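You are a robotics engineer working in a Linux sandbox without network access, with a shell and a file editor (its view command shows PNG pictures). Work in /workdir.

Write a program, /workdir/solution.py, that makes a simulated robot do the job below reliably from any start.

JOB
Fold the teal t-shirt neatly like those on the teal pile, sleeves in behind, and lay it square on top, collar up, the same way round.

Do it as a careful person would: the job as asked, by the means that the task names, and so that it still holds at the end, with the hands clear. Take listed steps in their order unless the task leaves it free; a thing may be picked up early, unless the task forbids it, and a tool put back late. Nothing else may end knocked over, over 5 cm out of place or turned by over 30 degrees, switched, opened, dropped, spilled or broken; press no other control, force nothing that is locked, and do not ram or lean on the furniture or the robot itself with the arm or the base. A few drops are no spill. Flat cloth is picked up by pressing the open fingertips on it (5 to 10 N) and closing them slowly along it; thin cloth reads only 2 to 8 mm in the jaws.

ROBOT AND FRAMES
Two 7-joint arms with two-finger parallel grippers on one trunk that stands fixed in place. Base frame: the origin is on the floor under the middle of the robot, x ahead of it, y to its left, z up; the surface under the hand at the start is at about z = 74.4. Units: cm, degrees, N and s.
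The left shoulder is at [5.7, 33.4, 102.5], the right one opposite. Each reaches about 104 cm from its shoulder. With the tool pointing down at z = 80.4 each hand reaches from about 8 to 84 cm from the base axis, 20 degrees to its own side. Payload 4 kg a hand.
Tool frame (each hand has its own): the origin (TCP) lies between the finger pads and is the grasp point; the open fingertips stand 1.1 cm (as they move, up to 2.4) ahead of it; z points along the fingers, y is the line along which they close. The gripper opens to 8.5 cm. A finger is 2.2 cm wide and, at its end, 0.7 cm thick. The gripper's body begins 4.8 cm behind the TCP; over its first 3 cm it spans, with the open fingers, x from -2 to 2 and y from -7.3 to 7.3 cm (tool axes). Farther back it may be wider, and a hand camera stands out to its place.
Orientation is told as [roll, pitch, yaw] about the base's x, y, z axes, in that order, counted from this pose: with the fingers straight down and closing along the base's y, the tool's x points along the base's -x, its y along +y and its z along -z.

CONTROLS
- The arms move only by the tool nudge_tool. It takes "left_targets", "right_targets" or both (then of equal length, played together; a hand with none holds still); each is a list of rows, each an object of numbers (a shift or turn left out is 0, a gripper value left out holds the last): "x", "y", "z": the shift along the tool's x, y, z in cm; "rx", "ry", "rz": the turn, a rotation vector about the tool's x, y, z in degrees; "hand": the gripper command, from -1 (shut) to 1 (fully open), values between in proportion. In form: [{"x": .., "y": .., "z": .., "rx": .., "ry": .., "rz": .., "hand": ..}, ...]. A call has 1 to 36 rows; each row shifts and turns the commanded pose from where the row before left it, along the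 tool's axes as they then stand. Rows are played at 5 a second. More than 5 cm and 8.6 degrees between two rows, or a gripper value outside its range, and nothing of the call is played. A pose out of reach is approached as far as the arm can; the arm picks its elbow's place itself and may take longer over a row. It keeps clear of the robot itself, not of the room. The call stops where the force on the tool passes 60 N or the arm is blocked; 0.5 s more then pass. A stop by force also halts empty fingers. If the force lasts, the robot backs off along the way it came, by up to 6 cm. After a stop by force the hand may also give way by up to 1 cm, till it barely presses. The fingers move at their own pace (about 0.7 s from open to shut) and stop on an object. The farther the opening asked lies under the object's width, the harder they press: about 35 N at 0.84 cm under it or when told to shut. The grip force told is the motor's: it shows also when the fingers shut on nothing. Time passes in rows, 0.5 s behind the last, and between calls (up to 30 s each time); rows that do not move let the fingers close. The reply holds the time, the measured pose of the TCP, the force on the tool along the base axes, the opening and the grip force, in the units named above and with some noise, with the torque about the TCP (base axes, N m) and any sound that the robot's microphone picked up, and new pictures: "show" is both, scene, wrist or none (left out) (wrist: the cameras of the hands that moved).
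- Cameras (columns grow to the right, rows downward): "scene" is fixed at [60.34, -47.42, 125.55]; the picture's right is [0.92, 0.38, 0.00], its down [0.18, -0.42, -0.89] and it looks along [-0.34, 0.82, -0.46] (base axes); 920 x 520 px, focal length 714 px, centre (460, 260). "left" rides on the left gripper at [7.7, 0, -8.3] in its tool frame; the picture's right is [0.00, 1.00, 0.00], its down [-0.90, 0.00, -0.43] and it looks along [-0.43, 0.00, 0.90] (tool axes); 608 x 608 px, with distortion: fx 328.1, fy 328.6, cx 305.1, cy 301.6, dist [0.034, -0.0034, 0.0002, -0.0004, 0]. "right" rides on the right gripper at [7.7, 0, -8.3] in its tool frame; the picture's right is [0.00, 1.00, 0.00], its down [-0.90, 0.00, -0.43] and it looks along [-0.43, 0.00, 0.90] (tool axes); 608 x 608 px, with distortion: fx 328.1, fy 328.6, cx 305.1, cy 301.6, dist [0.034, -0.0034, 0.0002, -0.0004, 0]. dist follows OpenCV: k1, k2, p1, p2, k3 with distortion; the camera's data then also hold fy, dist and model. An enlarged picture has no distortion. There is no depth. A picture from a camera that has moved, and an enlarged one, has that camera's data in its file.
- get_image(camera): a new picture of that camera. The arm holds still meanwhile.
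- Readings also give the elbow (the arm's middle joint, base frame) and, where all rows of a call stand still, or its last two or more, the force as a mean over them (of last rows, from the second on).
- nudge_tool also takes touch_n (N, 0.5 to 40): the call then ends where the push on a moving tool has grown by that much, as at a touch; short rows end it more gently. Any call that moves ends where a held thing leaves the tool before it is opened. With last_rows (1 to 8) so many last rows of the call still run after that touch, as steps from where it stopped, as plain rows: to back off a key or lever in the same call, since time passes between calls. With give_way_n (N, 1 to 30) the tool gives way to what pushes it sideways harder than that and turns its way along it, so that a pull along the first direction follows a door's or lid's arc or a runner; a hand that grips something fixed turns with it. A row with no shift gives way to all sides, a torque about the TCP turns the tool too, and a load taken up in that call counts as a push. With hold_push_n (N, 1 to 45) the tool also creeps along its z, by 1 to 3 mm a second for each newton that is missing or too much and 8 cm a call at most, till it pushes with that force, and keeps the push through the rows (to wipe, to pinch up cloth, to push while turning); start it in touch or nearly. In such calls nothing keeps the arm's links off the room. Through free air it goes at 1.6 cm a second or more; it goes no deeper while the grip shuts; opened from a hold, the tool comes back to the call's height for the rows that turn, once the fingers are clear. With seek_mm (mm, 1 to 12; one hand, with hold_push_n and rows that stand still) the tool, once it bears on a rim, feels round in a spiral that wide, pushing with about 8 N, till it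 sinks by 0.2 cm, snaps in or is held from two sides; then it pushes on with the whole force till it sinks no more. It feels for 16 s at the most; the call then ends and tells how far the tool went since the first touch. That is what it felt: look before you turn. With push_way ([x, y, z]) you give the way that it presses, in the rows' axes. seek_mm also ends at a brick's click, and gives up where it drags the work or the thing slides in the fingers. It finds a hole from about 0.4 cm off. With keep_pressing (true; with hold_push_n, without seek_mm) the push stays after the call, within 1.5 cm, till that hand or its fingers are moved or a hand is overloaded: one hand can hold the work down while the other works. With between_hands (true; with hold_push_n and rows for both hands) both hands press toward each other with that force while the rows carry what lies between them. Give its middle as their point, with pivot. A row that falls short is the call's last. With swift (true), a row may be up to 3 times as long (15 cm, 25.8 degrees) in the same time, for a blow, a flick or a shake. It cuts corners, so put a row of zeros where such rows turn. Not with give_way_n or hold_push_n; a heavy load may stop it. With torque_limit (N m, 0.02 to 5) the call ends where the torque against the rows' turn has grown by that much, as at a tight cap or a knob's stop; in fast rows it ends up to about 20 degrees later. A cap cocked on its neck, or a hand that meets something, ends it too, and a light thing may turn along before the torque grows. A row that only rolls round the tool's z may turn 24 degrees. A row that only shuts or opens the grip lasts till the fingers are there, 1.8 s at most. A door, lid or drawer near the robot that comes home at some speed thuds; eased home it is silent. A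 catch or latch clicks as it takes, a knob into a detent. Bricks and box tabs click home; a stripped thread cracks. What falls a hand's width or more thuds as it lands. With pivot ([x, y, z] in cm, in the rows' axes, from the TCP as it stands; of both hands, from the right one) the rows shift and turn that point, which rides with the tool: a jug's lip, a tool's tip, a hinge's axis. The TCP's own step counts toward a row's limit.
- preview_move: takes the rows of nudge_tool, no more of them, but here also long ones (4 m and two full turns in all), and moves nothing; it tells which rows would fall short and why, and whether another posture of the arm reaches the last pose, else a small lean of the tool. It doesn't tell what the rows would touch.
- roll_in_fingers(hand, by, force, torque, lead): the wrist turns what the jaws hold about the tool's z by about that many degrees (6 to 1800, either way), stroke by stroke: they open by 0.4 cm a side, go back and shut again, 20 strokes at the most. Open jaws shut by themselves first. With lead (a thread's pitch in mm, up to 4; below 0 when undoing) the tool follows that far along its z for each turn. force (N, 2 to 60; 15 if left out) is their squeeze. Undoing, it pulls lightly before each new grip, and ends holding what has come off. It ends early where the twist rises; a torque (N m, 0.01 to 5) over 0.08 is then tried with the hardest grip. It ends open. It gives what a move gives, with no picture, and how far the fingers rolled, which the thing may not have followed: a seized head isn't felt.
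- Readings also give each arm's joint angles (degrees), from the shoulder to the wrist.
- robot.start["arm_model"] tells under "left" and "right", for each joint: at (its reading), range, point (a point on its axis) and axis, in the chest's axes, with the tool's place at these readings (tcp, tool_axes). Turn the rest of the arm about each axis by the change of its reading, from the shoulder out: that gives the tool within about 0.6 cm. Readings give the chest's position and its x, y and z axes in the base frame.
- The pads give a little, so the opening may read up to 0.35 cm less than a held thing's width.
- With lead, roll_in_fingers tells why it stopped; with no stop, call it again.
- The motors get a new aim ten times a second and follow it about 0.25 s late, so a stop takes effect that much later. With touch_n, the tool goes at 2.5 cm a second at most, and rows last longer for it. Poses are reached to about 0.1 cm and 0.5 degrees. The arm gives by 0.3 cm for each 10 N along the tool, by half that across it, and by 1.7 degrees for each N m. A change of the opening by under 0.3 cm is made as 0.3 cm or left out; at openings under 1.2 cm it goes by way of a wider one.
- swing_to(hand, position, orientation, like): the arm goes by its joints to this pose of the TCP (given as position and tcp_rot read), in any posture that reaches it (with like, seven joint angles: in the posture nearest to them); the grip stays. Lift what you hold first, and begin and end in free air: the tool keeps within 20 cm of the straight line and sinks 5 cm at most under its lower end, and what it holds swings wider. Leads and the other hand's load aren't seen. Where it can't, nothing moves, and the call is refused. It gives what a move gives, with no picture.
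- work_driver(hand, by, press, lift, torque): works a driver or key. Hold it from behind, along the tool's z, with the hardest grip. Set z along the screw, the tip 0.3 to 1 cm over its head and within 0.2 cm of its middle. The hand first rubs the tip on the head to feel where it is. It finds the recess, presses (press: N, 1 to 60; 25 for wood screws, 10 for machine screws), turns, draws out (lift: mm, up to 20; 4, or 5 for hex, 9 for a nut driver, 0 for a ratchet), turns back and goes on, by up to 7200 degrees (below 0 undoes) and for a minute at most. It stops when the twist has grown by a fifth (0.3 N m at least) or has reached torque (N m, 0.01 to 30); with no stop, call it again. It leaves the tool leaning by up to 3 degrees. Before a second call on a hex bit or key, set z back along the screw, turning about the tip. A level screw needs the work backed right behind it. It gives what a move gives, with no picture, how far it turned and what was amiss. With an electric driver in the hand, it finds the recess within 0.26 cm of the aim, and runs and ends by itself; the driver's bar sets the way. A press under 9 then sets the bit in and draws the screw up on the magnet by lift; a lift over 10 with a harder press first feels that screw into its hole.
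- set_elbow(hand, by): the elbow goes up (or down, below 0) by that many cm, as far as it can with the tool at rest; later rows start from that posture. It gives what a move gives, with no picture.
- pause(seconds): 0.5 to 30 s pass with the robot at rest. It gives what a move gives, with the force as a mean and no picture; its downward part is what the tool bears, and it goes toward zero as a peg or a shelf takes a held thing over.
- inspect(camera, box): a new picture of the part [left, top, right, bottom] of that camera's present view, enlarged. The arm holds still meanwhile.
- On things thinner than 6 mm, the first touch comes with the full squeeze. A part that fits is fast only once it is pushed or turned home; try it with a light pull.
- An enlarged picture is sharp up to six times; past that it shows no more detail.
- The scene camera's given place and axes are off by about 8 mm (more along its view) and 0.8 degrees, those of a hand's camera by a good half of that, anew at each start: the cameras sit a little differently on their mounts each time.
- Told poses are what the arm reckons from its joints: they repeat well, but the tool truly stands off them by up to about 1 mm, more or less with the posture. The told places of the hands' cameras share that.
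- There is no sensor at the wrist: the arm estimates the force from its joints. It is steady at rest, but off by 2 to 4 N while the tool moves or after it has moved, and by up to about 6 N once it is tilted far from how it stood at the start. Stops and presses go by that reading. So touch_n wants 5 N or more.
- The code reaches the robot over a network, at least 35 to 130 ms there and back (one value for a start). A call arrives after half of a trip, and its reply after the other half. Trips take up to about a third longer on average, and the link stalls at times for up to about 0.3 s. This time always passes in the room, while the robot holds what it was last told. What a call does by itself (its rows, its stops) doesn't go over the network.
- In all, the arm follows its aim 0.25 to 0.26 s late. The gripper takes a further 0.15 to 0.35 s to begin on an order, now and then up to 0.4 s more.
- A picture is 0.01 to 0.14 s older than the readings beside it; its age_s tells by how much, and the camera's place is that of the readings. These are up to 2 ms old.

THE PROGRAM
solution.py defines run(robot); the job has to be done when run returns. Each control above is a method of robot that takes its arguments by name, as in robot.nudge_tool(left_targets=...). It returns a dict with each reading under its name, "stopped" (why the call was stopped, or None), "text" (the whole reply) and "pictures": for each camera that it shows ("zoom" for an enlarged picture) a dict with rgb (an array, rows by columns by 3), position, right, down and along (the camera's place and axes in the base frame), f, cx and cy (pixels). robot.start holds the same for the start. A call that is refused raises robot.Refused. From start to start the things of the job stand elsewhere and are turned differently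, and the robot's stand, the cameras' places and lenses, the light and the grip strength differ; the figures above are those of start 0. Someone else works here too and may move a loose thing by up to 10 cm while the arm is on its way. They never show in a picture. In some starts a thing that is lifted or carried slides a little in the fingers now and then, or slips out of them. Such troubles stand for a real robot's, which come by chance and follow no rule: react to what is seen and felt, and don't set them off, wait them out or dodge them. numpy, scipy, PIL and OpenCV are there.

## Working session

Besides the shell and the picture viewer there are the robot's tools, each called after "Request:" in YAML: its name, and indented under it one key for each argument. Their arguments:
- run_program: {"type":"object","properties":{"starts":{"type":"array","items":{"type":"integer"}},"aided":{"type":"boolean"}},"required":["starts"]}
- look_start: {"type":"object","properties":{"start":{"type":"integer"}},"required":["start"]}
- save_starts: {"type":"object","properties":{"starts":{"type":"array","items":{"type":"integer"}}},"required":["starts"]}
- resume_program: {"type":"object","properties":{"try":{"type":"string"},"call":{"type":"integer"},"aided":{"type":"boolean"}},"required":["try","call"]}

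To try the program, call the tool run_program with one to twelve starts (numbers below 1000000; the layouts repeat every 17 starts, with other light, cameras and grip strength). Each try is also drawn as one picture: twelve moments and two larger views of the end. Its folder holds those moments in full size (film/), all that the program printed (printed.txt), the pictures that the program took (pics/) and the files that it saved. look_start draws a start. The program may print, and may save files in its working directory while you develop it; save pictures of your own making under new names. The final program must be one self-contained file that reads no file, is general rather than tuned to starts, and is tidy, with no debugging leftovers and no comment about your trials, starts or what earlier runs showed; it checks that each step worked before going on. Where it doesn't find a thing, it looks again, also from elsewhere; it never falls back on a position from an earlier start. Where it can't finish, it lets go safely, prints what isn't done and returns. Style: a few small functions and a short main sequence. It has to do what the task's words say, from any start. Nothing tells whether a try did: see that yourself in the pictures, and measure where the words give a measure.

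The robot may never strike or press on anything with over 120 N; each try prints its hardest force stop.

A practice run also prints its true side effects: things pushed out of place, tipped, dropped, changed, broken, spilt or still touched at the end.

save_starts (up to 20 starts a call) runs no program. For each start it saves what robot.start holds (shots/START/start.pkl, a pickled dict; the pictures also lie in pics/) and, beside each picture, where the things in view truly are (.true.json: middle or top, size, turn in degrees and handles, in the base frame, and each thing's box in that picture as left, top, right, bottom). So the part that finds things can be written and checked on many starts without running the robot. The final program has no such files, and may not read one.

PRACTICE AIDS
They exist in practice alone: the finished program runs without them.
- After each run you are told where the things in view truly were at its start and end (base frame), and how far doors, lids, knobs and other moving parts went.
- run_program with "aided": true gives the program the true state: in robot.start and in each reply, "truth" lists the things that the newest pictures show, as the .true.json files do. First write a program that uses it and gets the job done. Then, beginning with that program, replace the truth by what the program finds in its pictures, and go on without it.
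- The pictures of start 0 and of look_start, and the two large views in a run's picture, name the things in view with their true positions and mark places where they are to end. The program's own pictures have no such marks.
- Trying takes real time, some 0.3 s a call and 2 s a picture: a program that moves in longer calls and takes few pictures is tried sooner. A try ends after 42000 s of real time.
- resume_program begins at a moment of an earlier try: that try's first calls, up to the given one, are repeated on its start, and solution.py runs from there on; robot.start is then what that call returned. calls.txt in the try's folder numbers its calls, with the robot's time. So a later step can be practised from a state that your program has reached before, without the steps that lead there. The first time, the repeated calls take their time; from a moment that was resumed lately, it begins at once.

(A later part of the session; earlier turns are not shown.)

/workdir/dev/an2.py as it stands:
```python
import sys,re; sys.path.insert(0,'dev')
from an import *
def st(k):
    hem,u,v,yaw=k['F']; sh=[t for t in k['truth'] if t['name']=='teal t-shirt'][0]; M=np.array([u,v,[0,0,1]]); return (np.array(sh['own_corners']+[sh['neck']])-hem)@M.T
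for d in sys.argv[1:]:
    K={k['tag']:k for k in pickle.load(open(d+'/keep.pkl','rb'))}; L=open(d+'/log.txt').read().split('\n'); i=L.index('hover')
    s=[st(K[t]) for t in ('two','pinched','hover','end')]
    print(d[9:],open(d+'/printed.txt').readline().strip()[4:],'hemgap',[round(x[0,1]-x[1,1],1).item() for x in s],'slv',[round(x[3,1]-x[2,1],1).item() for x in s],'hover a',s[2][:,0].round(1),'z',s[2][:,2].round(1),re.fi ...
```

Request:
run_program:
  starts: [68,69,70,71,73,74,77,79,80,81,82,83]
  aided: true

```text
start 68: the program ran to its end; ended at 99 s after 25 calls; force stops 0; side effects: none; picture: runs/011_start68/film.png
truly, at the start (base frame, cm): teal t-shirt middle [52.0, 16.7, 74.9], its own corners (two of the hem, then the upper outer ends) [[31.3, 31.4, 74.9], [31.8, 1.2, 74.9], [62.5, -6.2, 75.0], [61.7, 39.9, 75.0]], the middle of its top edge [70.0, 17.0, 74.9], 100% lying open; folded teal t-shirt middle [52.4, -32.5, 79.8], turned -103.0 degrees; folded teal t-shirt middle [51.9, -33.3, 77.7], turned -102.0 degrees; folded teal t-shirt middle [52.5, -32.8, 75.7], turned -104.0 degrees
truly, at the end (base frame, cm): teal t-shirt middle [51.3, -32.2, 82.0], its own corners (two of the hem, then the upper outer ends) [[60.7, -27.7, 81.9], [54.6, -43.8, 79.9], [58.0, -31.4, 82.1], [55.3, -34.8, 81.3]], the middle of its top edge [61.9, -34.1, 81.0], 32% lying open; folded teal t-shirt middle [52.4, -32.5, 79.8], turned -103.0 degrees; folded teal t-shirt middle [51.9, -33.3, 77.7], turned -102.0 degrees; folded teal t-shirt middle [52.5, -32.8, 75.7], turned -104.0 degrees
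cfg 1.5 arc 0 0.2

start 69: the program ran to its end; ended at 89 s after 25 calls; force stops 0; side effects: none; picture: runs/011_start69/film.png
truly, at the start (base frame, cm): teal t-shirt middle [50.8, 3.5, 73.6], its own corners (two of the hem, then the upper outer ends) [[30.2, 18.5, 73.6], [30.4, -11.6, 73.6], [61.0, -19.5, 73.7], [60.8, 26.6, 73.7]], the middle of its top edge [68.8, 3.6, 73.6], 100% lying open; folded teal t-shirt middle [49.8, -38.8, 78.5], turned -83.0 degrees; folded teal t-shirt middle [49.8, -39.2, 76.4], turned -82.0 degrees; folded teal t-shirt middle [50.3, -38.5, 74.4], turned -84.0 degrees
truly, at the end (base frame, cm): teal t-shirt middle [48.1, -39.5, 81.1], its own corners (two of the hem, then the upper outer ends) [[53.7, -33.3, 79.9], [56.9, -43.2, 80.3], [52.1, -34.8, 81.5], [51.1, -36.7, 80.7]], the middle of its top edge [58.7, -38.5, 79.6], 28% lying open; folded teal t-shirt middle [49.8, -38.8, 78.5], turned -83.0 degrees; folded teal t-shirt middle [49.8, -39.2, 76.4], turned -82.0 degrees; folded teal t-shirt middle [50.3, -38.5, 74.4], turned -84.0 degrees
cfg 1.5 arc 14 0.2

start 70: the program ran to its end; ended at 102 s after 25 calls; force stops 0; side effects: none; picture: runs/011_start70/film.png
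truly, at the start (base frame, cm): teal t-shirt middle [51.3, 14.0, 74.6], its own corners (two of the hem, then the upper outer ends) [[29.0, 26.1, 74.5], [33.1, -3.7, 74.6], [64.5, -7.4, 74.7], [58.2, 38.2, 74.7]], the middle of its top edge [69.2, 16.5, 74.5], 100% lying open; folded teal t-shirt middle [39.8, -28.4, 79.4], turned -74.0 degrees; folded teal t-shirt middle [39.8, -28.7, 77.4], turned -73.0 degrees; folded teal t-shirt middle [40.2, -28.0, 75.4], turned -75.0 degrees
truly, at the end (base frame, cm): teal t-shirt middle [39.4, -28.9, 81.7], its own corners (two of the hem, then the upper outer ends) [[45.2, -20.1, 81.0], [47.1, -30.9, 82.1], [46.1, -27.0, 81.7], [44.2, -29.2, 81.0]], the middle of its top edge [48.9, -25.9, 80.6], 31% lying open; folded teal t-shirt middle [39.8, -28.4, 79.4], turned -74.0 degrees; folded teal t-shirt middle [39.8, -28.7, 77.4], turned -73.0 degrees; folded teal t-shirt middle [40.2, -28.0, 75.4], turned -75.0 degrees
cfg 1.5 peel 0 0.2

start 71: the program ran to its end; ended at 92 s after 25 calls; force stops 0; side effects: none; picture: runs/011_start71/film.png
truly, at the start (base frame, cm): teal t-shirt middle [52.8, 5.6, 74.6], its own corners (two of the hem, then the upper outer ends) [[32.6, 21.1, 74.5], [32.0, -9.0, 74.6], [62.4, -17.6, 74.7], [63.4, 28.4, 74.7]], the middle of its top edge [70.8, 5.2, 74.5], 100% lying open; folded teal t-shirt middle [38.7, -40.7, 79.4], turned -96.0 degrees; folded teal t-shirt middle [38.6, -41.4, 77.4], turned -95.0 degrees; folded teal t-shirt middle [39.1, -40.9, 75.4], turned -97.0 degrees
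truly, at the end (base frame, cm): teal t-shirt middle [37.9, -40.9, 82.0], its own corners (two of the hem, then the upper outer ends) [[46.6, -39.2, 81.2], [44.3, -44.7, 83.0], [43.1, -38.8, 83.2], [42.2, -42.8, 81.8]], the middle of its top edge [47.6, -42.4, 80.8], 28% lying open; folded teal t-shirt middle [38.7, -40.7, 79.4], turned -96.0 degrees; folded teal t-shirt middle [38.6, -41.4, 77.4], turned -95.0 degrees; folded teal t-shirt middle [39.1, -40.9, 75.4], turned -97.0 degrees
cfg 1.5 peel 14 0.2

start 73: the program ran to its end; ended at 86 s after 25 calls; force stops 0; side effects: none; picture: runs/011_start73/film.png
truly, at the start (base frame, cm): teal t-shirt middle [52.2, 3.7, 73.5], its own corners (two of the hem, then the upper outer ends) [[29.6, 15.3, 73.4], [34.3, -14.4, 73.5], [65.8, -17.4, 73.5], [58.5, 28.0, 73.5]], the middle of its top edge [70.0, 6.5, 73.4], 100% lying open; folded teal t-shirt middle [46.4, -42.4, 78.3], turned -69.0 degrees; folded teal t-shirt middle [46.5, -42.8, 76.2], turned -68.0 degrees; folded teal t-shirt middle [46.8, -41.9, 74.2], turned -71.0 degrees
truly, at the end (base frame, cm): teal t-shirt middle [44.9, -42.8, 80.6], its own corners (two of the hem, then the upper outer ends) [[50.3, -33.6, 79.9], [53.8, -44.8, 80.6], [49.7, -39.0, 80.5], [48.6, -41.3, 79.8]], the middle of its top edge [54.9, -39.1, 79.5], 30% lying open; folded teal t-shirt middle [46.4, -42.4, 78.3], turned -69.0 degrees; folded teal t-shirt middle [46.5, -42.8, 76.2], turned -68.0 degrees; folded teal t-shirt middle [46.8, -41.9, 74.2], turned -71.0 degrees
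cfg 3 arc 0 0.2

start 74: the program ran to its end; ended at 88 s after 25 calls; force stops 0; side effects: none; picture: runs/011_start74/film.png
truly, at the start (base frame, cm): teal t-shirt middle [53.7, 4.9, 74.1], its own corners (two of the hem, then the upper outer ends) [[35.9, 23.0, 74.1], [31.1, -6.7, 74.1], [60.0, -19.5, 74.2], [67.3, 26.0, 74.2]], the middle of its top edge [71.5, 2.0, 74.1], 100% lying open; folded teal t-shirt middle [44.8, -43.7, 79.0], turned -84.0 degrees; folded teal t-shirt middle [44.7, -44.0, 76.9], turned -83.0 degrees; folded teal t-shirt middle [45.2, -43.4, 74.9], turned -85.0 degrees
truly, at the end (base frame, cm): teal t-shirt middle [43.2, -44.2, 81.5], its own corners (two of the hem, then the upper outer ends) [[49.9, -38.4, 80.4], [50.3, -44.1, 80.9], [46.4, -38.2, 82.0], [47.7, -45.8, 81.2]], the middle of its top edge [54.1, -44.2, 80.1], 27% lying open; folded teal t-shirt middle [44.8, -43.7, 79.0], turned -84.0 degrees; folded teal t-shirt middle [44.7, -44.0, 76.9], turned -83.0 degrees; folded teal t-shirt middle [45.2, -43.4, 74.9], turned -85.0 degrees
cfg 3 arc 14 0.2

start 77: the program ran to its end; ended at 101 s after 25 calls; force stops 0; side effects: none; picture: runs/011_start77/film.png
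truly, at the start (base frame, cm): teal t-shirt middle [50.6, 12.6, 73.2], its own corners (two of the hem, then the upper outer ends) [[29.7, 27.1, 73.2], [30.4, -3.0, 73.3], [61.2, -10.2, 73.3], [60.1, 35.8, 73.3]], the middle of its top edge [68.6, 13.0, 73.2], 100% lying open; folded teal t-shirt middle [49.1, -27.7, 78.1], turned -68.0 degrees; folded teal t-shirt middle [49.1, -28.0, 76.0], turned -67.0 degrees; folded teal t-shirt middle [49.4, -27.2, 74.0], turned -70.0 degrees
truly, at the end (base frame, cm): teal t-shirt middle [48.6, -28.0, 80.4], its own corners (two of the hem, then the upper outer ends) [[54.3, -20.7, 80.7], [55.2, -30.5, 81.3], [53.3, -24.5, 81.1], [53.4, -27.7, 79.6]], the middle of its top edge [57.9, -24.1, 79.3], 29% lying open; folded teal t-shirt middle [49.1, -27.7, 78.1], turned -68.0 degrees; folded teal t-shirt middle [49.1, -28.0, 76.0], turned -67.0 degrees; folded teal t-shirt middle [49.4, -27.2, 74.0], turned -70.0 degrees
cfg 3 peel 0 0.2

start 79: the program ran to its end; ended at 95 s after 25 calls; force stops 0; side effects: none; picture: runs/011_start79/film.png
truly, at the start (base frame, cm): teal t-shirt middle [45.2, -3.7, 73.3], its own corners (two of the hem, then the upper outer ends) [[24.7, 11.3, 73.2], [24.7, -18.8, 73.3], [55.3, -26.7, 73.4], [55.2, 19.4, 73.4]], the middle of its top edge [63.2, -3.6, 73.2], 100% lying open; folded teal t-shirt middle [36.8, -37.5, 78.1], turned -88.0 degrees; folded teal t-shirt middle [36.8, -37.9, 76.1], turned -87.0 degrees; folded teal t-shirt middle [37.3, -37.3, 74.0], turned -89.0 degrees
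truly, at the end (base frame, cm): teal t-shirt middle [36.1, -37.4, 80.5], its own corners (two of the hem, then the upper outer ends) [[44.7, -33.9, 80.3], [43.5, -39.3, 80.3], [38.9, -32.1, 80.6], [40.0, -41.5, 81.0]], the middle of its top edge [46.3, -36.8, 79.3], 28% lying open; folded teal t-shirt middle [36.8, -37.5, 78.1], turned -88.0 degrees; folded teal t-shirt middle [36.8, -37.9, 76.1], turned -87.0 degrees; folded teal t-shirt middle [37.3, -37.3, 74.0], turned -89.0 degrees
cfg 3 peel 14 0.2

start 80: the program ran to its end; ended at 84 s after 25 calls; force stops 0; side effects: none; picture: runs/011_start80/film.png
truly, at the start (base frame, cm): teal t-shirt middle [49.3, 14.5, 74.3], its own corners (two of the hem, then the upper outer ends) [[29.8, 30.7, 74.3], [28.0, 0.7, 74.3], [58.0, -9.1, 74.4], [60.8, 36.8, 74.4]], the middle of its top edge [67.3, 13.3, 74.3], 100% lying open; folded teal t-shirt middle [47.8, -29.9, 79.2], turned -57.0 degrees; folded teal t-shirt middle [47.9, -31.1, 77.1], turned -56.0 degrees; folded teal t-shirt middle [48.0, -30.1, 75.1], turned -59.0 degrees
truly, at the end (base frame, cm): teal t-shirt middle [46.1, -30.8, 81.5], its own corners (two of the hem, then the upper outer ends) [[44.0, -20.1, 78.2], [54.1, -31.1, 80.6], [49.1, -24.9, 81.2], [46.3, -26.5, 81.5]], the middle of its top edge [55.9, -24.5, 80.4], 32% lying open; folded teal t-shirt middle [47.8, -29.9, 79.2], turned -57.0 degrees; folded teal t-shirt middle [47.9, -31.1, 77.1], turned -56.0 degrees; folded teal t-shirt middle [48.0, -30.1, 75.1], turned -59.0 degrees
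cfg 2.2 arc 0 0.8

start 81: the program ran to its end; ended at 98 s after 25 calls; force stops 0; side effects: none; picture: runs/011_start81/film.png
truly, at the start (base frame, cm): teal t-shirt middle [50.8, 16.8, 74.8], its own corners (two of the hem, then the upper outer ends) [[26.8, 25.1, 74.7], [35.8, -3.7, 74.8], [67.3, -2.2, 74.9], [53.6, 41.8, 74.9]], the middle of its top edge [68.0, 22.2, 74.7], 100% lying open; folded teal t-shirt middle [48.1, -23.4, 79.6], turned -111.0 degrees; folded teal t-shirt middle [47.4, -24.1, 77.6], turned -110.0 degrees; folded teal t-shirt middle [48.1, -23.7, 75.6], turned -112.0 degrees
truly, at the end (base frame, cm): teal t-shirt middle [46.9, -22.9, 82.0], its own corners (two of the hem, then the upper outer ends) [[57.9, -21.0, 81.4], [50.2, -34.5, 80.5], [51.8, -21.1, 82.2], [51.0, -23.8, 81.2]], the middle of its top edge [56.7, -26.0, 80.8], 30% lying open; folded teal t-shirt middle [48.1, -23.4, 79.6], turned -111.0 degrees; folded teal t-shirt middle [47.4, -24.1, 77.6], turned -110.0 degrees; folded teal t-shirt middle [48.1, -23.7, 75.6], turned -112.0 degrees
cfg 2.2 arc 14 0.8

start 82: the program ran to its end; ended at 91 s after 25 calls; force stops 0; side effects: none; picture: runs/011_start82/film.png
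truly, at the start (base frame, cm): teal t-shirt middle [55.9, -9.3, 74.2], its own corners (two of the hem, then the upper outer ends) [[36.5, 7.2, 74.1], [34.5, -22.9, 74.2], [64.5, -32.9, 74.2], [67.6, 13.0, 74.2]], the middle of its top edge [73.9, -10.5, 74.1], 100% lying open; folded teal t-shirt middle [37.8, -47.2, 79.0], turned -80.0 degrees; folded teal t-shirt middle [37.8, -47.6, 77.0], turned -79.0 degrees; folded teal t-shirt middle [38.2, -46.8, 74.9], turned -81.0 degrees
truly, at the end (base frame, cm): teal t-shirt middle [36.9, -47.0, 81.3], its own corners (two of the hem, then the upper outer ends) [[43.2, -37.3, 80.2], [44.9, -52.1, 81.3], [42.1, -47.0, 81.3], [41.6, -46.6, 80.6]], the middle of its top edge [46.9, -45.3, 80.2], 31% lying open; folded teal t-shirt middle [37.8, -47.2, 79.0], turned -80.0 degrees; folded teal t-shirt middle [37.8, -47.6, 77.0], turned -79.0 degrees; folded teal t-shirt middle [38.2, -46.8, 74.9], turned -81.0 degrees
cfg 2.2 peel 0 0.8

start 83: the program ran to its end; ended at 104 s after 25 calls; force stops 0; side effects: none; picture: runs/011_start83/film.png
truly, at the start (base frame, cm): teal t-shirt middle [49.5, 11.9, 73.5], its own corners (two of the hem, then the upper outer ends) [[31.6, 29.9, 73.4], [26.9, 0.2, 73.5], [55.9, -12.4, 73.6], [63.0, 33.1, 73.6]], the middle of its top edge [67.3, 9.2, 73.4], 100% lying open; folded teal t-shirt middle [42.2, -28.0, 78.3], turned -103.0 degrees; folded teal t-shirt middle [41.9, -28.7, 76.3], turned -102.0 degrees; folded teal t-shirt middle [42.5, -28.2, 74.3], turned -105.0 degrees
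truly, at the end (base frame, cm): teal t-shirt middle [41.7, -27.6, 80.9], its own corners (two of the hem, then the upper outer ends) [[51.0, -25.2, 80.0], [49.1, -31.3, 80.4], [46.2, -23.5, 82.1], [46.8, -27.4, 80.0]], the middle of its top edge [51.3, -30.6, 79.5], 27% lying open; folded teal t-shirt middle [42.2, -28.0, 78.3], turned -103.0 degrees; folded teal t-shirt middle [41.9, -28.7, 76.3], turned -102.0 degrees; folded teal t-shirt middle [42.5, -28.2, 74.3], turned -105.0 degrees
cfg 2.2 peel 14 0.8
```

```bash
cd /workdir; python dev/an.py /tmp/a.png 2 runs/011_start{68,69,70,71,73,74,77,79,80,81,82,83} | sed 's/ own.*//' | paste - - - | cut -c10-; python dev/an2.py runs/011_start{68,69,70,71,73,74,77,79,80,81,82,83} | sed 's/hover a.*z \[/z [/'
```

```text
68 cfg 1.5 arc 0 0.2	  two 8.7/-7.9 8.8/-7.6 8.4/-7.5 8.1/-7.3 8.0/-7.1	  end a -10.2..11.0 v -10.1..9.8 w [16.6 17.7 19.5 19.4]  [9.6 0.6 0.2] top 3.8
69 cfg 1.5 arc 14 0.2	  two 8.8/-8.4 8.4/-7.9 7.8/-7.9 7.5/-7.8 7.3/-7.1	  end a -11.9..9.9 v -9.3..8.3 w [16.8 16.7 17.4 17.1]  [ 8.9 -0.8  0.1] top 4.0
70 cfg 1.5 peel 0 0.2	  two 7.8/-8.9 7.6/-8.5 7.2/-8.5 7.2/-8.4 7.4/-8.4	  end a -9.1..11.0 v -10.4..10.1 w [16.4 17.3 18.6 20.2]  [ 9.4 -0.1  0.1] top 3.5
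71 cfg 1.5 peel 14 0.2	  two 8.2/-8.0 8.4/-8.1 8.3/-7.8 8.1/-7.6 8.1/-7.2	  end a -9.9..10.4 v -9.1..8.9 w [17.3 17.2 17.2 17.7]  [ 9.  -0.8  0.3] top 4.4
73 cfg 3 arc 0 0.2	  two 8.7/-8.3 8.7/-8.1 8.5/-7.9 8.1/-7.7 8.1/-7.4	  end a -10.3..10.5 v -8.2..10.1 w [16.9 16.9 17.7 18.2]  [9.1 0.  0.2] top 4.0
74 cfg 3 arc 14 0.2	  two 8.5/-7.5 8.3/-7.5 7.8/-7.4 7.7/-7.0 7.8/-6.9	  end a -10.4..10.4 v -9.2..8.4 w [16.1 16.3 16.7 17. ]  [ 9.2 -1.5  0.1] top 4.2
77 cfg 3 peel 0 0.2	  two 8.0/-8.2 8.2/-8.0 8.2/-7.6 8.1/-7.3 8.3/-6.7	  end a -10.2..10.8 v -8.8..10.3 w [16.5 16.9 17.6 18.6]  [9.5 0.  0.2] top 3.7
79 cfg 3 peel 14 0.2	  two 8.2/-9.1 7.8/-8.7 7.4/-8.6 7.3/-8.4 7.4/-8.3	  end a -10.9..10.7 v -9.3..9.3 w [17.4 17.6 18.2 18.4]  [9.5 0.4 0.2] top 3.4
80 cfg 2.2 arc 0 0.8	  two 7.7/-8.1 8.0/-8.2 7.9/-8.1 7.6/-7.6 7.5/-7.4	  end a -10.6..11.4 v -8.9..10.3 w [17.3 18.7 18.8 17.8]  [9.7 0.1 0.2] top 4.0
81 cfg 2.2 arc 14 0.8	  two 9.0/-9.7 8.8/-9.0 8.3/-8.6 8.3/-8.3 8.4/-7.7	  end a -11.3..9.7 v -10.3..9.7 w [17.7 18.3 19.5 19.7]  [9.  0.7 0.1] top 3.4
82 cfg 2.2 peel 0 0.8	  two 8.3/-8.7 8.5/-8.6 8.6/-7.8 8.4/-7.6 8.4/-7.3	  end a -10.2..10.6 v -8.9..12.0 w [17.9 18.5 19.8 20.6]  [9.3 0.3 0.2] top 3.8
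83 cfg 2.2 peel 14 0.8	  two 8.6/-8.0 8.2/-8.0 7.6/-7.7 7.1/-7.4 6.7/-7.3	  end a -9.7..10.5 v -8.6..8.5 w [16.1 16.2 16.5 16.8]  [ 9.5 -0.5  0.1] top 3.6
start68 1.5 arc 0 0.2 hemgap [6.9, 8.2, 13.7, 17.1] slv [-8.9, -9.3, -4.1, -3.9] z [4.4 4.9 7.9 8.5 3.6] ['w0.61', 'w0.50']
start69 1.5 arc 14 0.2 hemgap [8.5, 10.8, 8.4, 10.2] slv [-3.9, -4.0, -1.9, -1.8] z [ 4.6  4.3 10.5  8.9  4.4] ['w0.48', 'w0.51']
start70 1.5 peel 0 0.2 hemgap [6.8, 7.7, 10.4, 10.9] slv [-9.8, -9.8, -1.5, -1.6] z [4.4 5.1 6.7 9.  4.5] ['w0.63', 'w0.63']
start71 1.5 peel 14 0.2 hemgap [7.4, 9.1, 4.3, 5.7] slv [-8.7, -8.8, -4.2, -4.1] z [ 5.   5.2 10.1  9.4  4.7] ['w0.61', 'w0.68']
start73 3 arc 0 0.2 hemgap [7.3, 9.0, 10.3, 11.7] slv [-9.6, -9.6, -1.6, -1.8] z [4.4 4.9 8.8 9.  4.1] ['w0.65', 'w0.65']
start74 3 arc 14 0.2 hemgap [6.8, 7.5, 4.5, 5.7] slv [-11.5, -11.6, -6.3, -7.7] z [ 5.5  5.8 11.2  9.2  4.4] ['w0.65', 'w0.59']
start77 3 peel 0 0.2 hemgap [5.4, 5.9, 8.0, 9.4] slv [-9.9, -10.0, -2.1, -3.0] z [4.6 5.  8.7 8.5 4.2] ['w0.64', 'w0.84']
start79 3 peel 14 0.2 hemgap [7.2, 7.9, 3.6, 5.4] slv [-9.3, -9.3, -7.8, -9.4] z [ 4.2  5.4 11.1  9.5  4.5] ['w0.60', 'w0.68']
start80 2.2 arc 0 0.8 hemgap [6.1, 7.1, 11.6, 14.7] slv [-6.3, -6.3, -0.3, 0.2] z [5.5 5.4 8.7 9.  3.2] ['w0.55', 'w0.65']
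start81 2.2 arc 14 0.8 hemgap [9.6, 10.3, 11.1, 15.4] slv [-8.4, -8.6, -3.5, -2.8] z [ 3.4  4.5 10.8  9.   4.4] ['w0.48', 'w0.56']
start82 2.2 peel 0 0.8 hemgap [8.0, 10.6, 12.8, 14.9] slv [-9.6, -9.8, 0.5, 0.5] z [4.6 4.4 8.1 8.5 4.4] ['w0.64', 'w0.59']
start83 2.2 peel 14 0.8 hemgap [7.7, 9.5, 6.4, 6.4] slv [-9.9, -10.0, -3.9, -3.7] z [ 4.2  4.6 11.   8.6  4.2] ['w0.79', 'w0.65']
```

View /tmp/a.png

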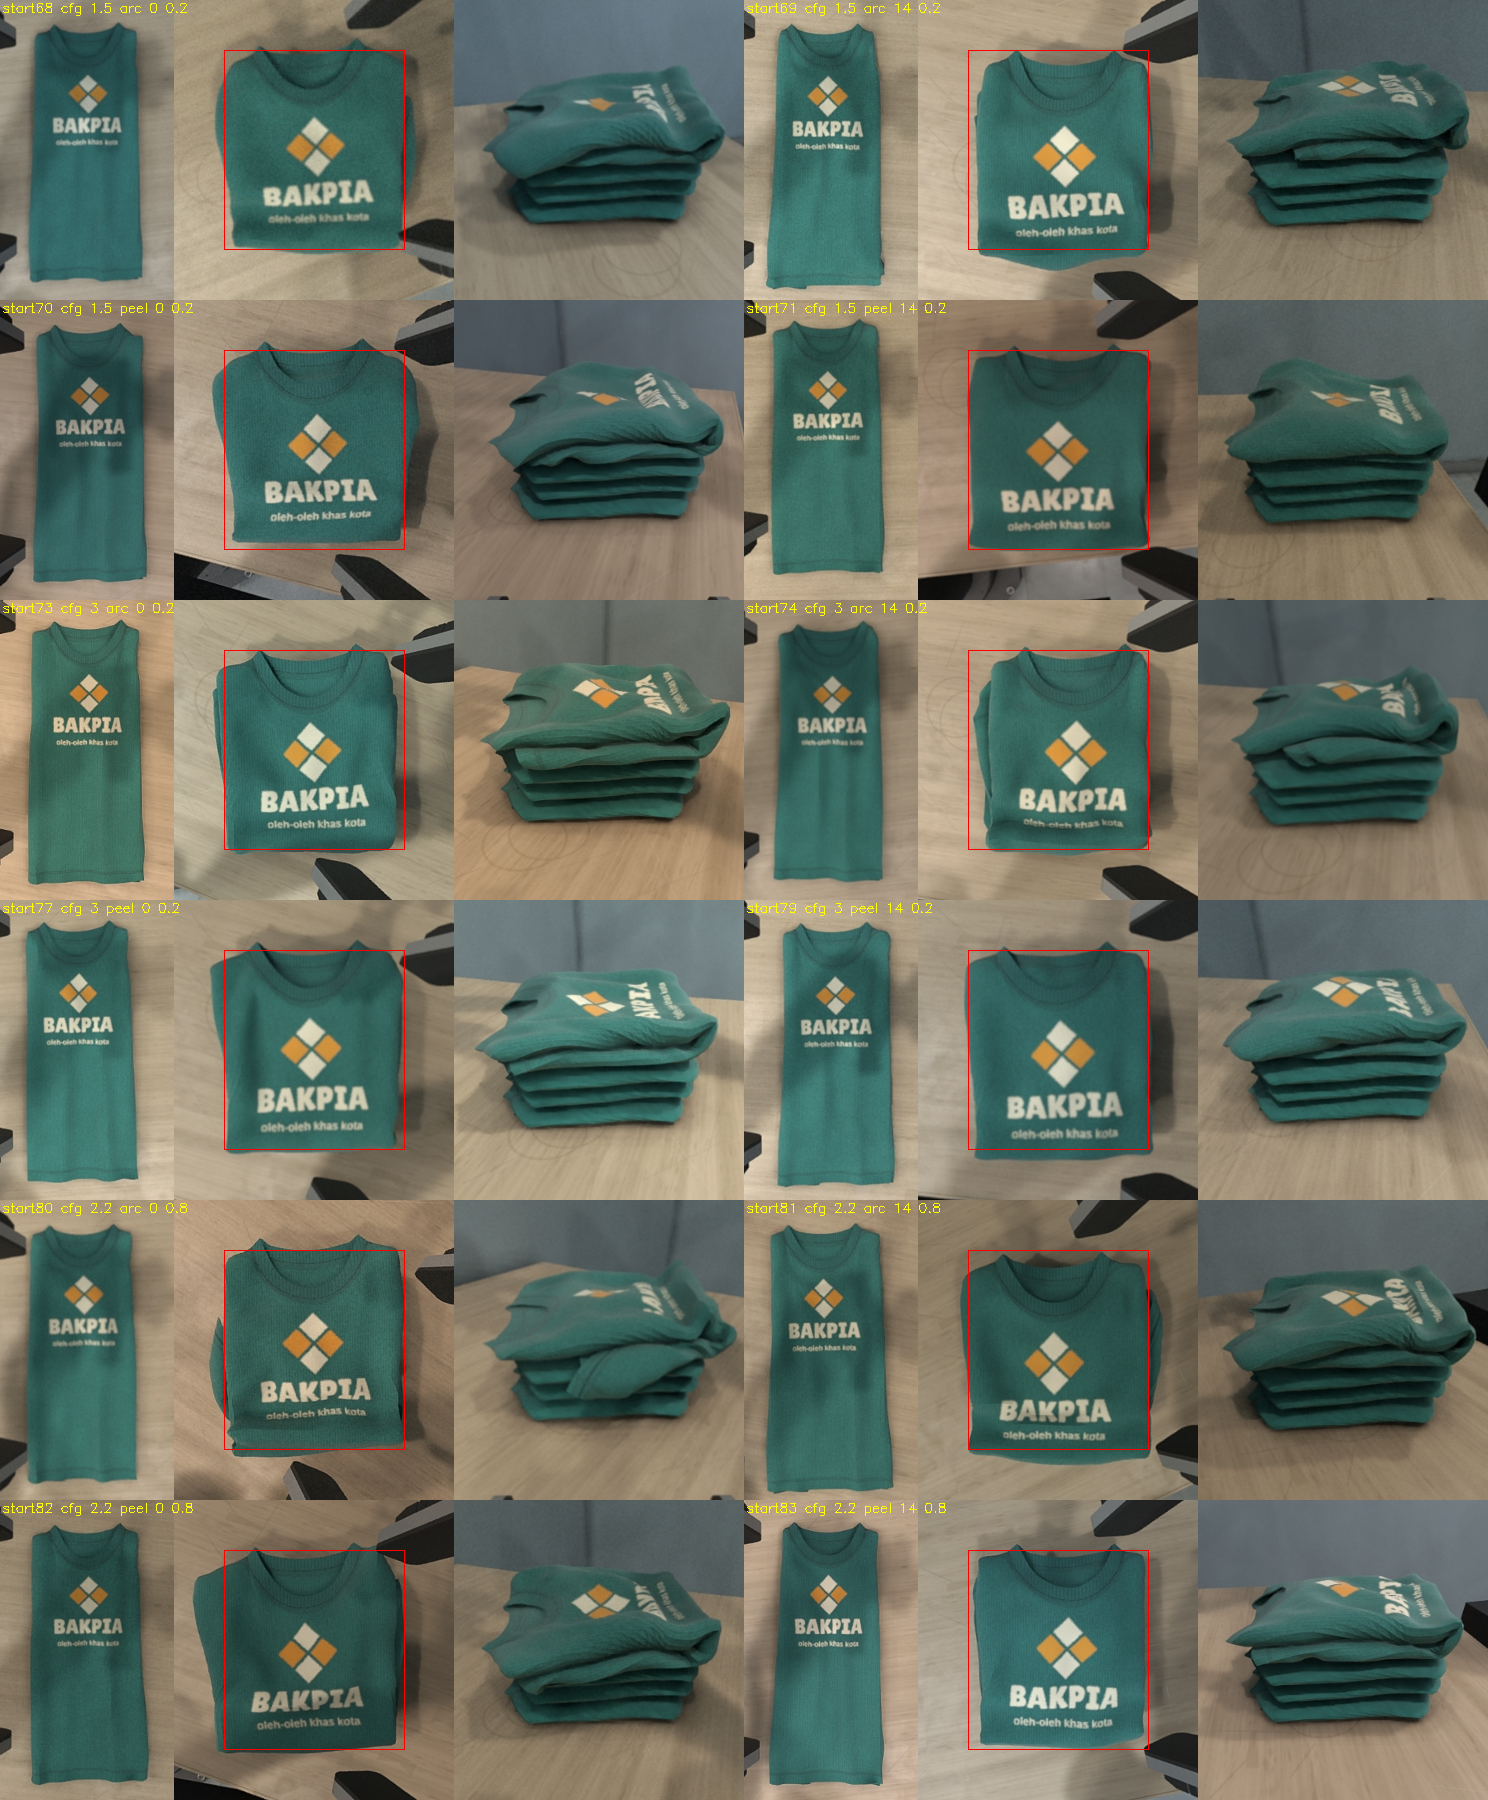

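```bash
cd /workdir; ls; ls dev runs | head -150; cat dev/lib.py dev/lib2.py
```

```text
__pycache__
dev
pics
runs
shots
solution.py
start0
dev:
an.py
an2.py
e1.py
e2.py
e3.py
e4.py
e5.py
e6.py
e7.py
e8.py
e9.py
k1.py
k2.py
kin.py
lib.py
lib2.py
lib3.py
lib4.py
mont.py
vis.py

runs:
002_start1
003_start0
004_start12
004_start8
005_start16
005_start6
005_start7
005_start9
006_start13
006_start16
006_start4
006_start9
007_start16
007_start4
007_start6
007_start7
007_start8
007_start9
008_start17
008_start18
008_start19
008_start20
008_start21
008_start22
008_start23
008_start24
008_start25
008_start26
008_start28
008_start32
009_start18
009_start20
009_start26
009_start27
009_start29
009_start30
009_start31
009_start32
009_start33
009_start34
009_start38
009_start45
010_start36
010_start37
010_start39
010_start40
010_start41
010_start42
010_start44
010_start46
010_start48
010_start51
010_start55
010_start62
011_start68
011_start69
011_start70
011_start71
011_start73
011_start74
011_start77
011_start79
011_start80
011_start81
011_start82
011_start83
import numpy as np, cv2, time, pickle
from scipy.spatial.transform import Rotation as Rot, Slerp
DOWN = np.diag([-1., 1., -1.])
HANDS = ('left', 'right')
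def ori(yaw=0., pitch=0., roll=0.):
    return Rot.from_euler('xyz', [roll, pitch, yaw], degrees=True).as_matrix() @ DOWN
class Arms:
    def __init__(s, robot):
        s.robot = robot; s.last = robot.start; s.truth = robot.start.get('truth')
    def pos(s, h): return np.array(s.last[h + '_position'], float)
    def rot(s, h):
        r, p, y = s.last[h + '_tcp_rot']; return ori(y, p, r)
    def note(s, r, tag=''):
        if 'left_position' in r: s.last = r
        if r.get('truth'): s.truth = r['truth']
        r = s.last
        print('%-10s t=%.1f' % (tag, r['time_s']), *['%s %s %s F%s w%.2f g%.0f |' % (h[0], r[h + '_position'], r[h + '_tcp_rot'], r[h + '_ft_force'], r[h + '_width'], r[h+'_gripper_force']) for h in HANDS], r['stopped'] or '', flush=True)
        return r
    def rows(s, tag='', **kw):
        return s.note(s.robot.nudge_tool(**kw), tag)
    def plan(s, paths, step=4., turn=8., grip=None):
        """paths: hand -> list of (pos, R or None)"""
        cur = {h: (s.pos(h), s.rot(h)) for h in paths}
        rows = {h: [] for h in paths}
        for k in range(len(next(iter(paths.values())))):
            goal = {h: (np.array(paths[h][k][0], float), cur[h][1] if paths[h][k][1] is None else paths[h][k][1]) for h in paths}
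            rv = {h: Rot.from_matrix(cur[h][1].T @ goal[h][1]).as_rotvec(degrees=True) for h in paths}
            n = max(1, *[int(np.ceil(max(np.linalg.norm(goal[h][0] - cur[h][0]) / step, np.linalg.norm(rv[h]) / turn))) for h in paths])
            for h in paths:
                p, R = cur[h]; d = (goal[h][0] - p) / n
                for i in range(n):
                    row = dict(zip(('x', 'y', 'z', 'rx', 'ry', 'rz'), map(float, [*(R.T @ d), *(rv[h] / n)])))
                    if grip is not None: row['hand'] = float(grip)
                    rows[h].append(row); R = R @ Rot.from_rotvec(rv[h] / n, degrees=True).as_matrix()
            cur = goal
        return rows
    def go(s, paths, step=4., turn=8., grip=None, tag='go', show=None, **kw):
        rows = s.plan(paths, step, turn, grip)
        n = len(next(iter(rows.values())))
        for i in range(0, n, 36):
            k = dict(kw)
            if show and i + 36 >= n: k['show'] = show
            r = s.rows(tag, **{h + '_targets': rows[h][i:i + 36] for h in rows}, **k)
            if r['stopped']: break
        return r
    def pic(s, cam):
        r = s.robot.get_image(camera=cam)
        if r.get('truth'): s.truth = r['truth']
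        return r['pictures'][cam]
    def shirt(s):
        return [t for t in s.truth if t['name'] == 'teal t-shirt'][0]
def opening(cm): return cm / 8.5 * 2 - 1
Z = np.array([0, 0, 1.])
SH = {'left': np.array([6, 33, 102.5]), 'right': np.array([6, -33, 102.5])}
def stretch(h, p, R): return np.linalg.norm(p - 31 * R[:, 2] - SH[h])
def frame(A):
    sh = A.shirt(); c = np.array(sh['own_corners']); hem = (c[0] + c[1]) / 2
    u = np.array(sh['neck']) - hem; u[2] = 0; u /= np.linalg.norm(u); v = np.array([-u[1], u[0], 0])
    hem[2] -= 0.25
    return hem, u, v, np.degrees(np.arctan2(u[1], u[0]))
def tell(A, F):
    hem, u, v, _ = F; sh = A.shirt(); M = np.array([u, v, Z])
    print('   TRUE own', ((np.array(sh['own_corners']) - hem) @ M.T).round(1).tolist(), 'neck', (M @ (sh['neck'] - hem)).round(1), 'outer', ((np.array(sh['corners']) - hem) @ M.T).round(1).tolist(), 'top %.1f' % (sh['top_z'] - hem[2]), sh['lies_open'])
def pinch(A, hands, w0, push=7, show=None, **kw):
    n = int(w0 / 1.0) + 1
    rows = [{}] * 2 + [{'hand': opening(w)} for w in np.linspace(w0, 0, n)[1:]] + [{}]
    k = {'show': show} if show else {}
    return A.rows('pinch', **{h + '_targets': rows for h in hands}, hold_push_n=push, **k, **kw)
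def side(A, F, s, v0, w0, end=-1.3):
    hem, u, v, yaw = F
    def cost(far, near): return max(stretch(h, hem + a * u + (v0 + s * b) * v + c * Z, ori(yaw)) for h, a in ((far, 32.5), (near, 4)) for b, c in ((0, 6), (-14, 16)))
    far, near = min((HANDS, HANDS[::-1]), key=lambda p: cost(*p)); print('far', far, cost(far, near))
    far, near = A.pair = getattr(A, 'pair', (far, near))
    P = {far: hem + 32.5 * u + v0 * v, near: hem + 4 * u + v0 * v}
    A.go({h: [(P[h] + 8 * Z, ori(yaw)), (P[h] + 2.8 * Z, None)] for h in HANDS}, grip=opening(w0))
    pinch(A, HANDS, w0)
    def way(*pts): return {h: [(P[h] + s * a * v + (2.4 + b) * Z, None) for a, b in pts] for h in HANDS}
    A.go(way((-3, 4), (-14, 14.5)), step=2.5)
    A.go(way((-7, 5.5), (end, 0.6)), step=1.5)
    A.rows('open', **{h + '_targets': [{'hand': opening(2.5)}] for h in HANDS})
    A.go(way((end, 7)), step=3, show='scene'); tell(A, F)
def pile(A):
    t = max([t for t in A.robot.start['truth'] + A.truth if t['name'].startswith('folded')][::-1], key=lambda t: t['centre'][2])
    a = t['yaw'] + 90; c = np.array(t['centre']); c[2] = t['foot_top_z'][1]
    u = np.array([np.cos(np.radians(a)), np.sin(np.radians(a)), 0]); return c, u, np.array([-u[1], u[0], 0]), a
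```

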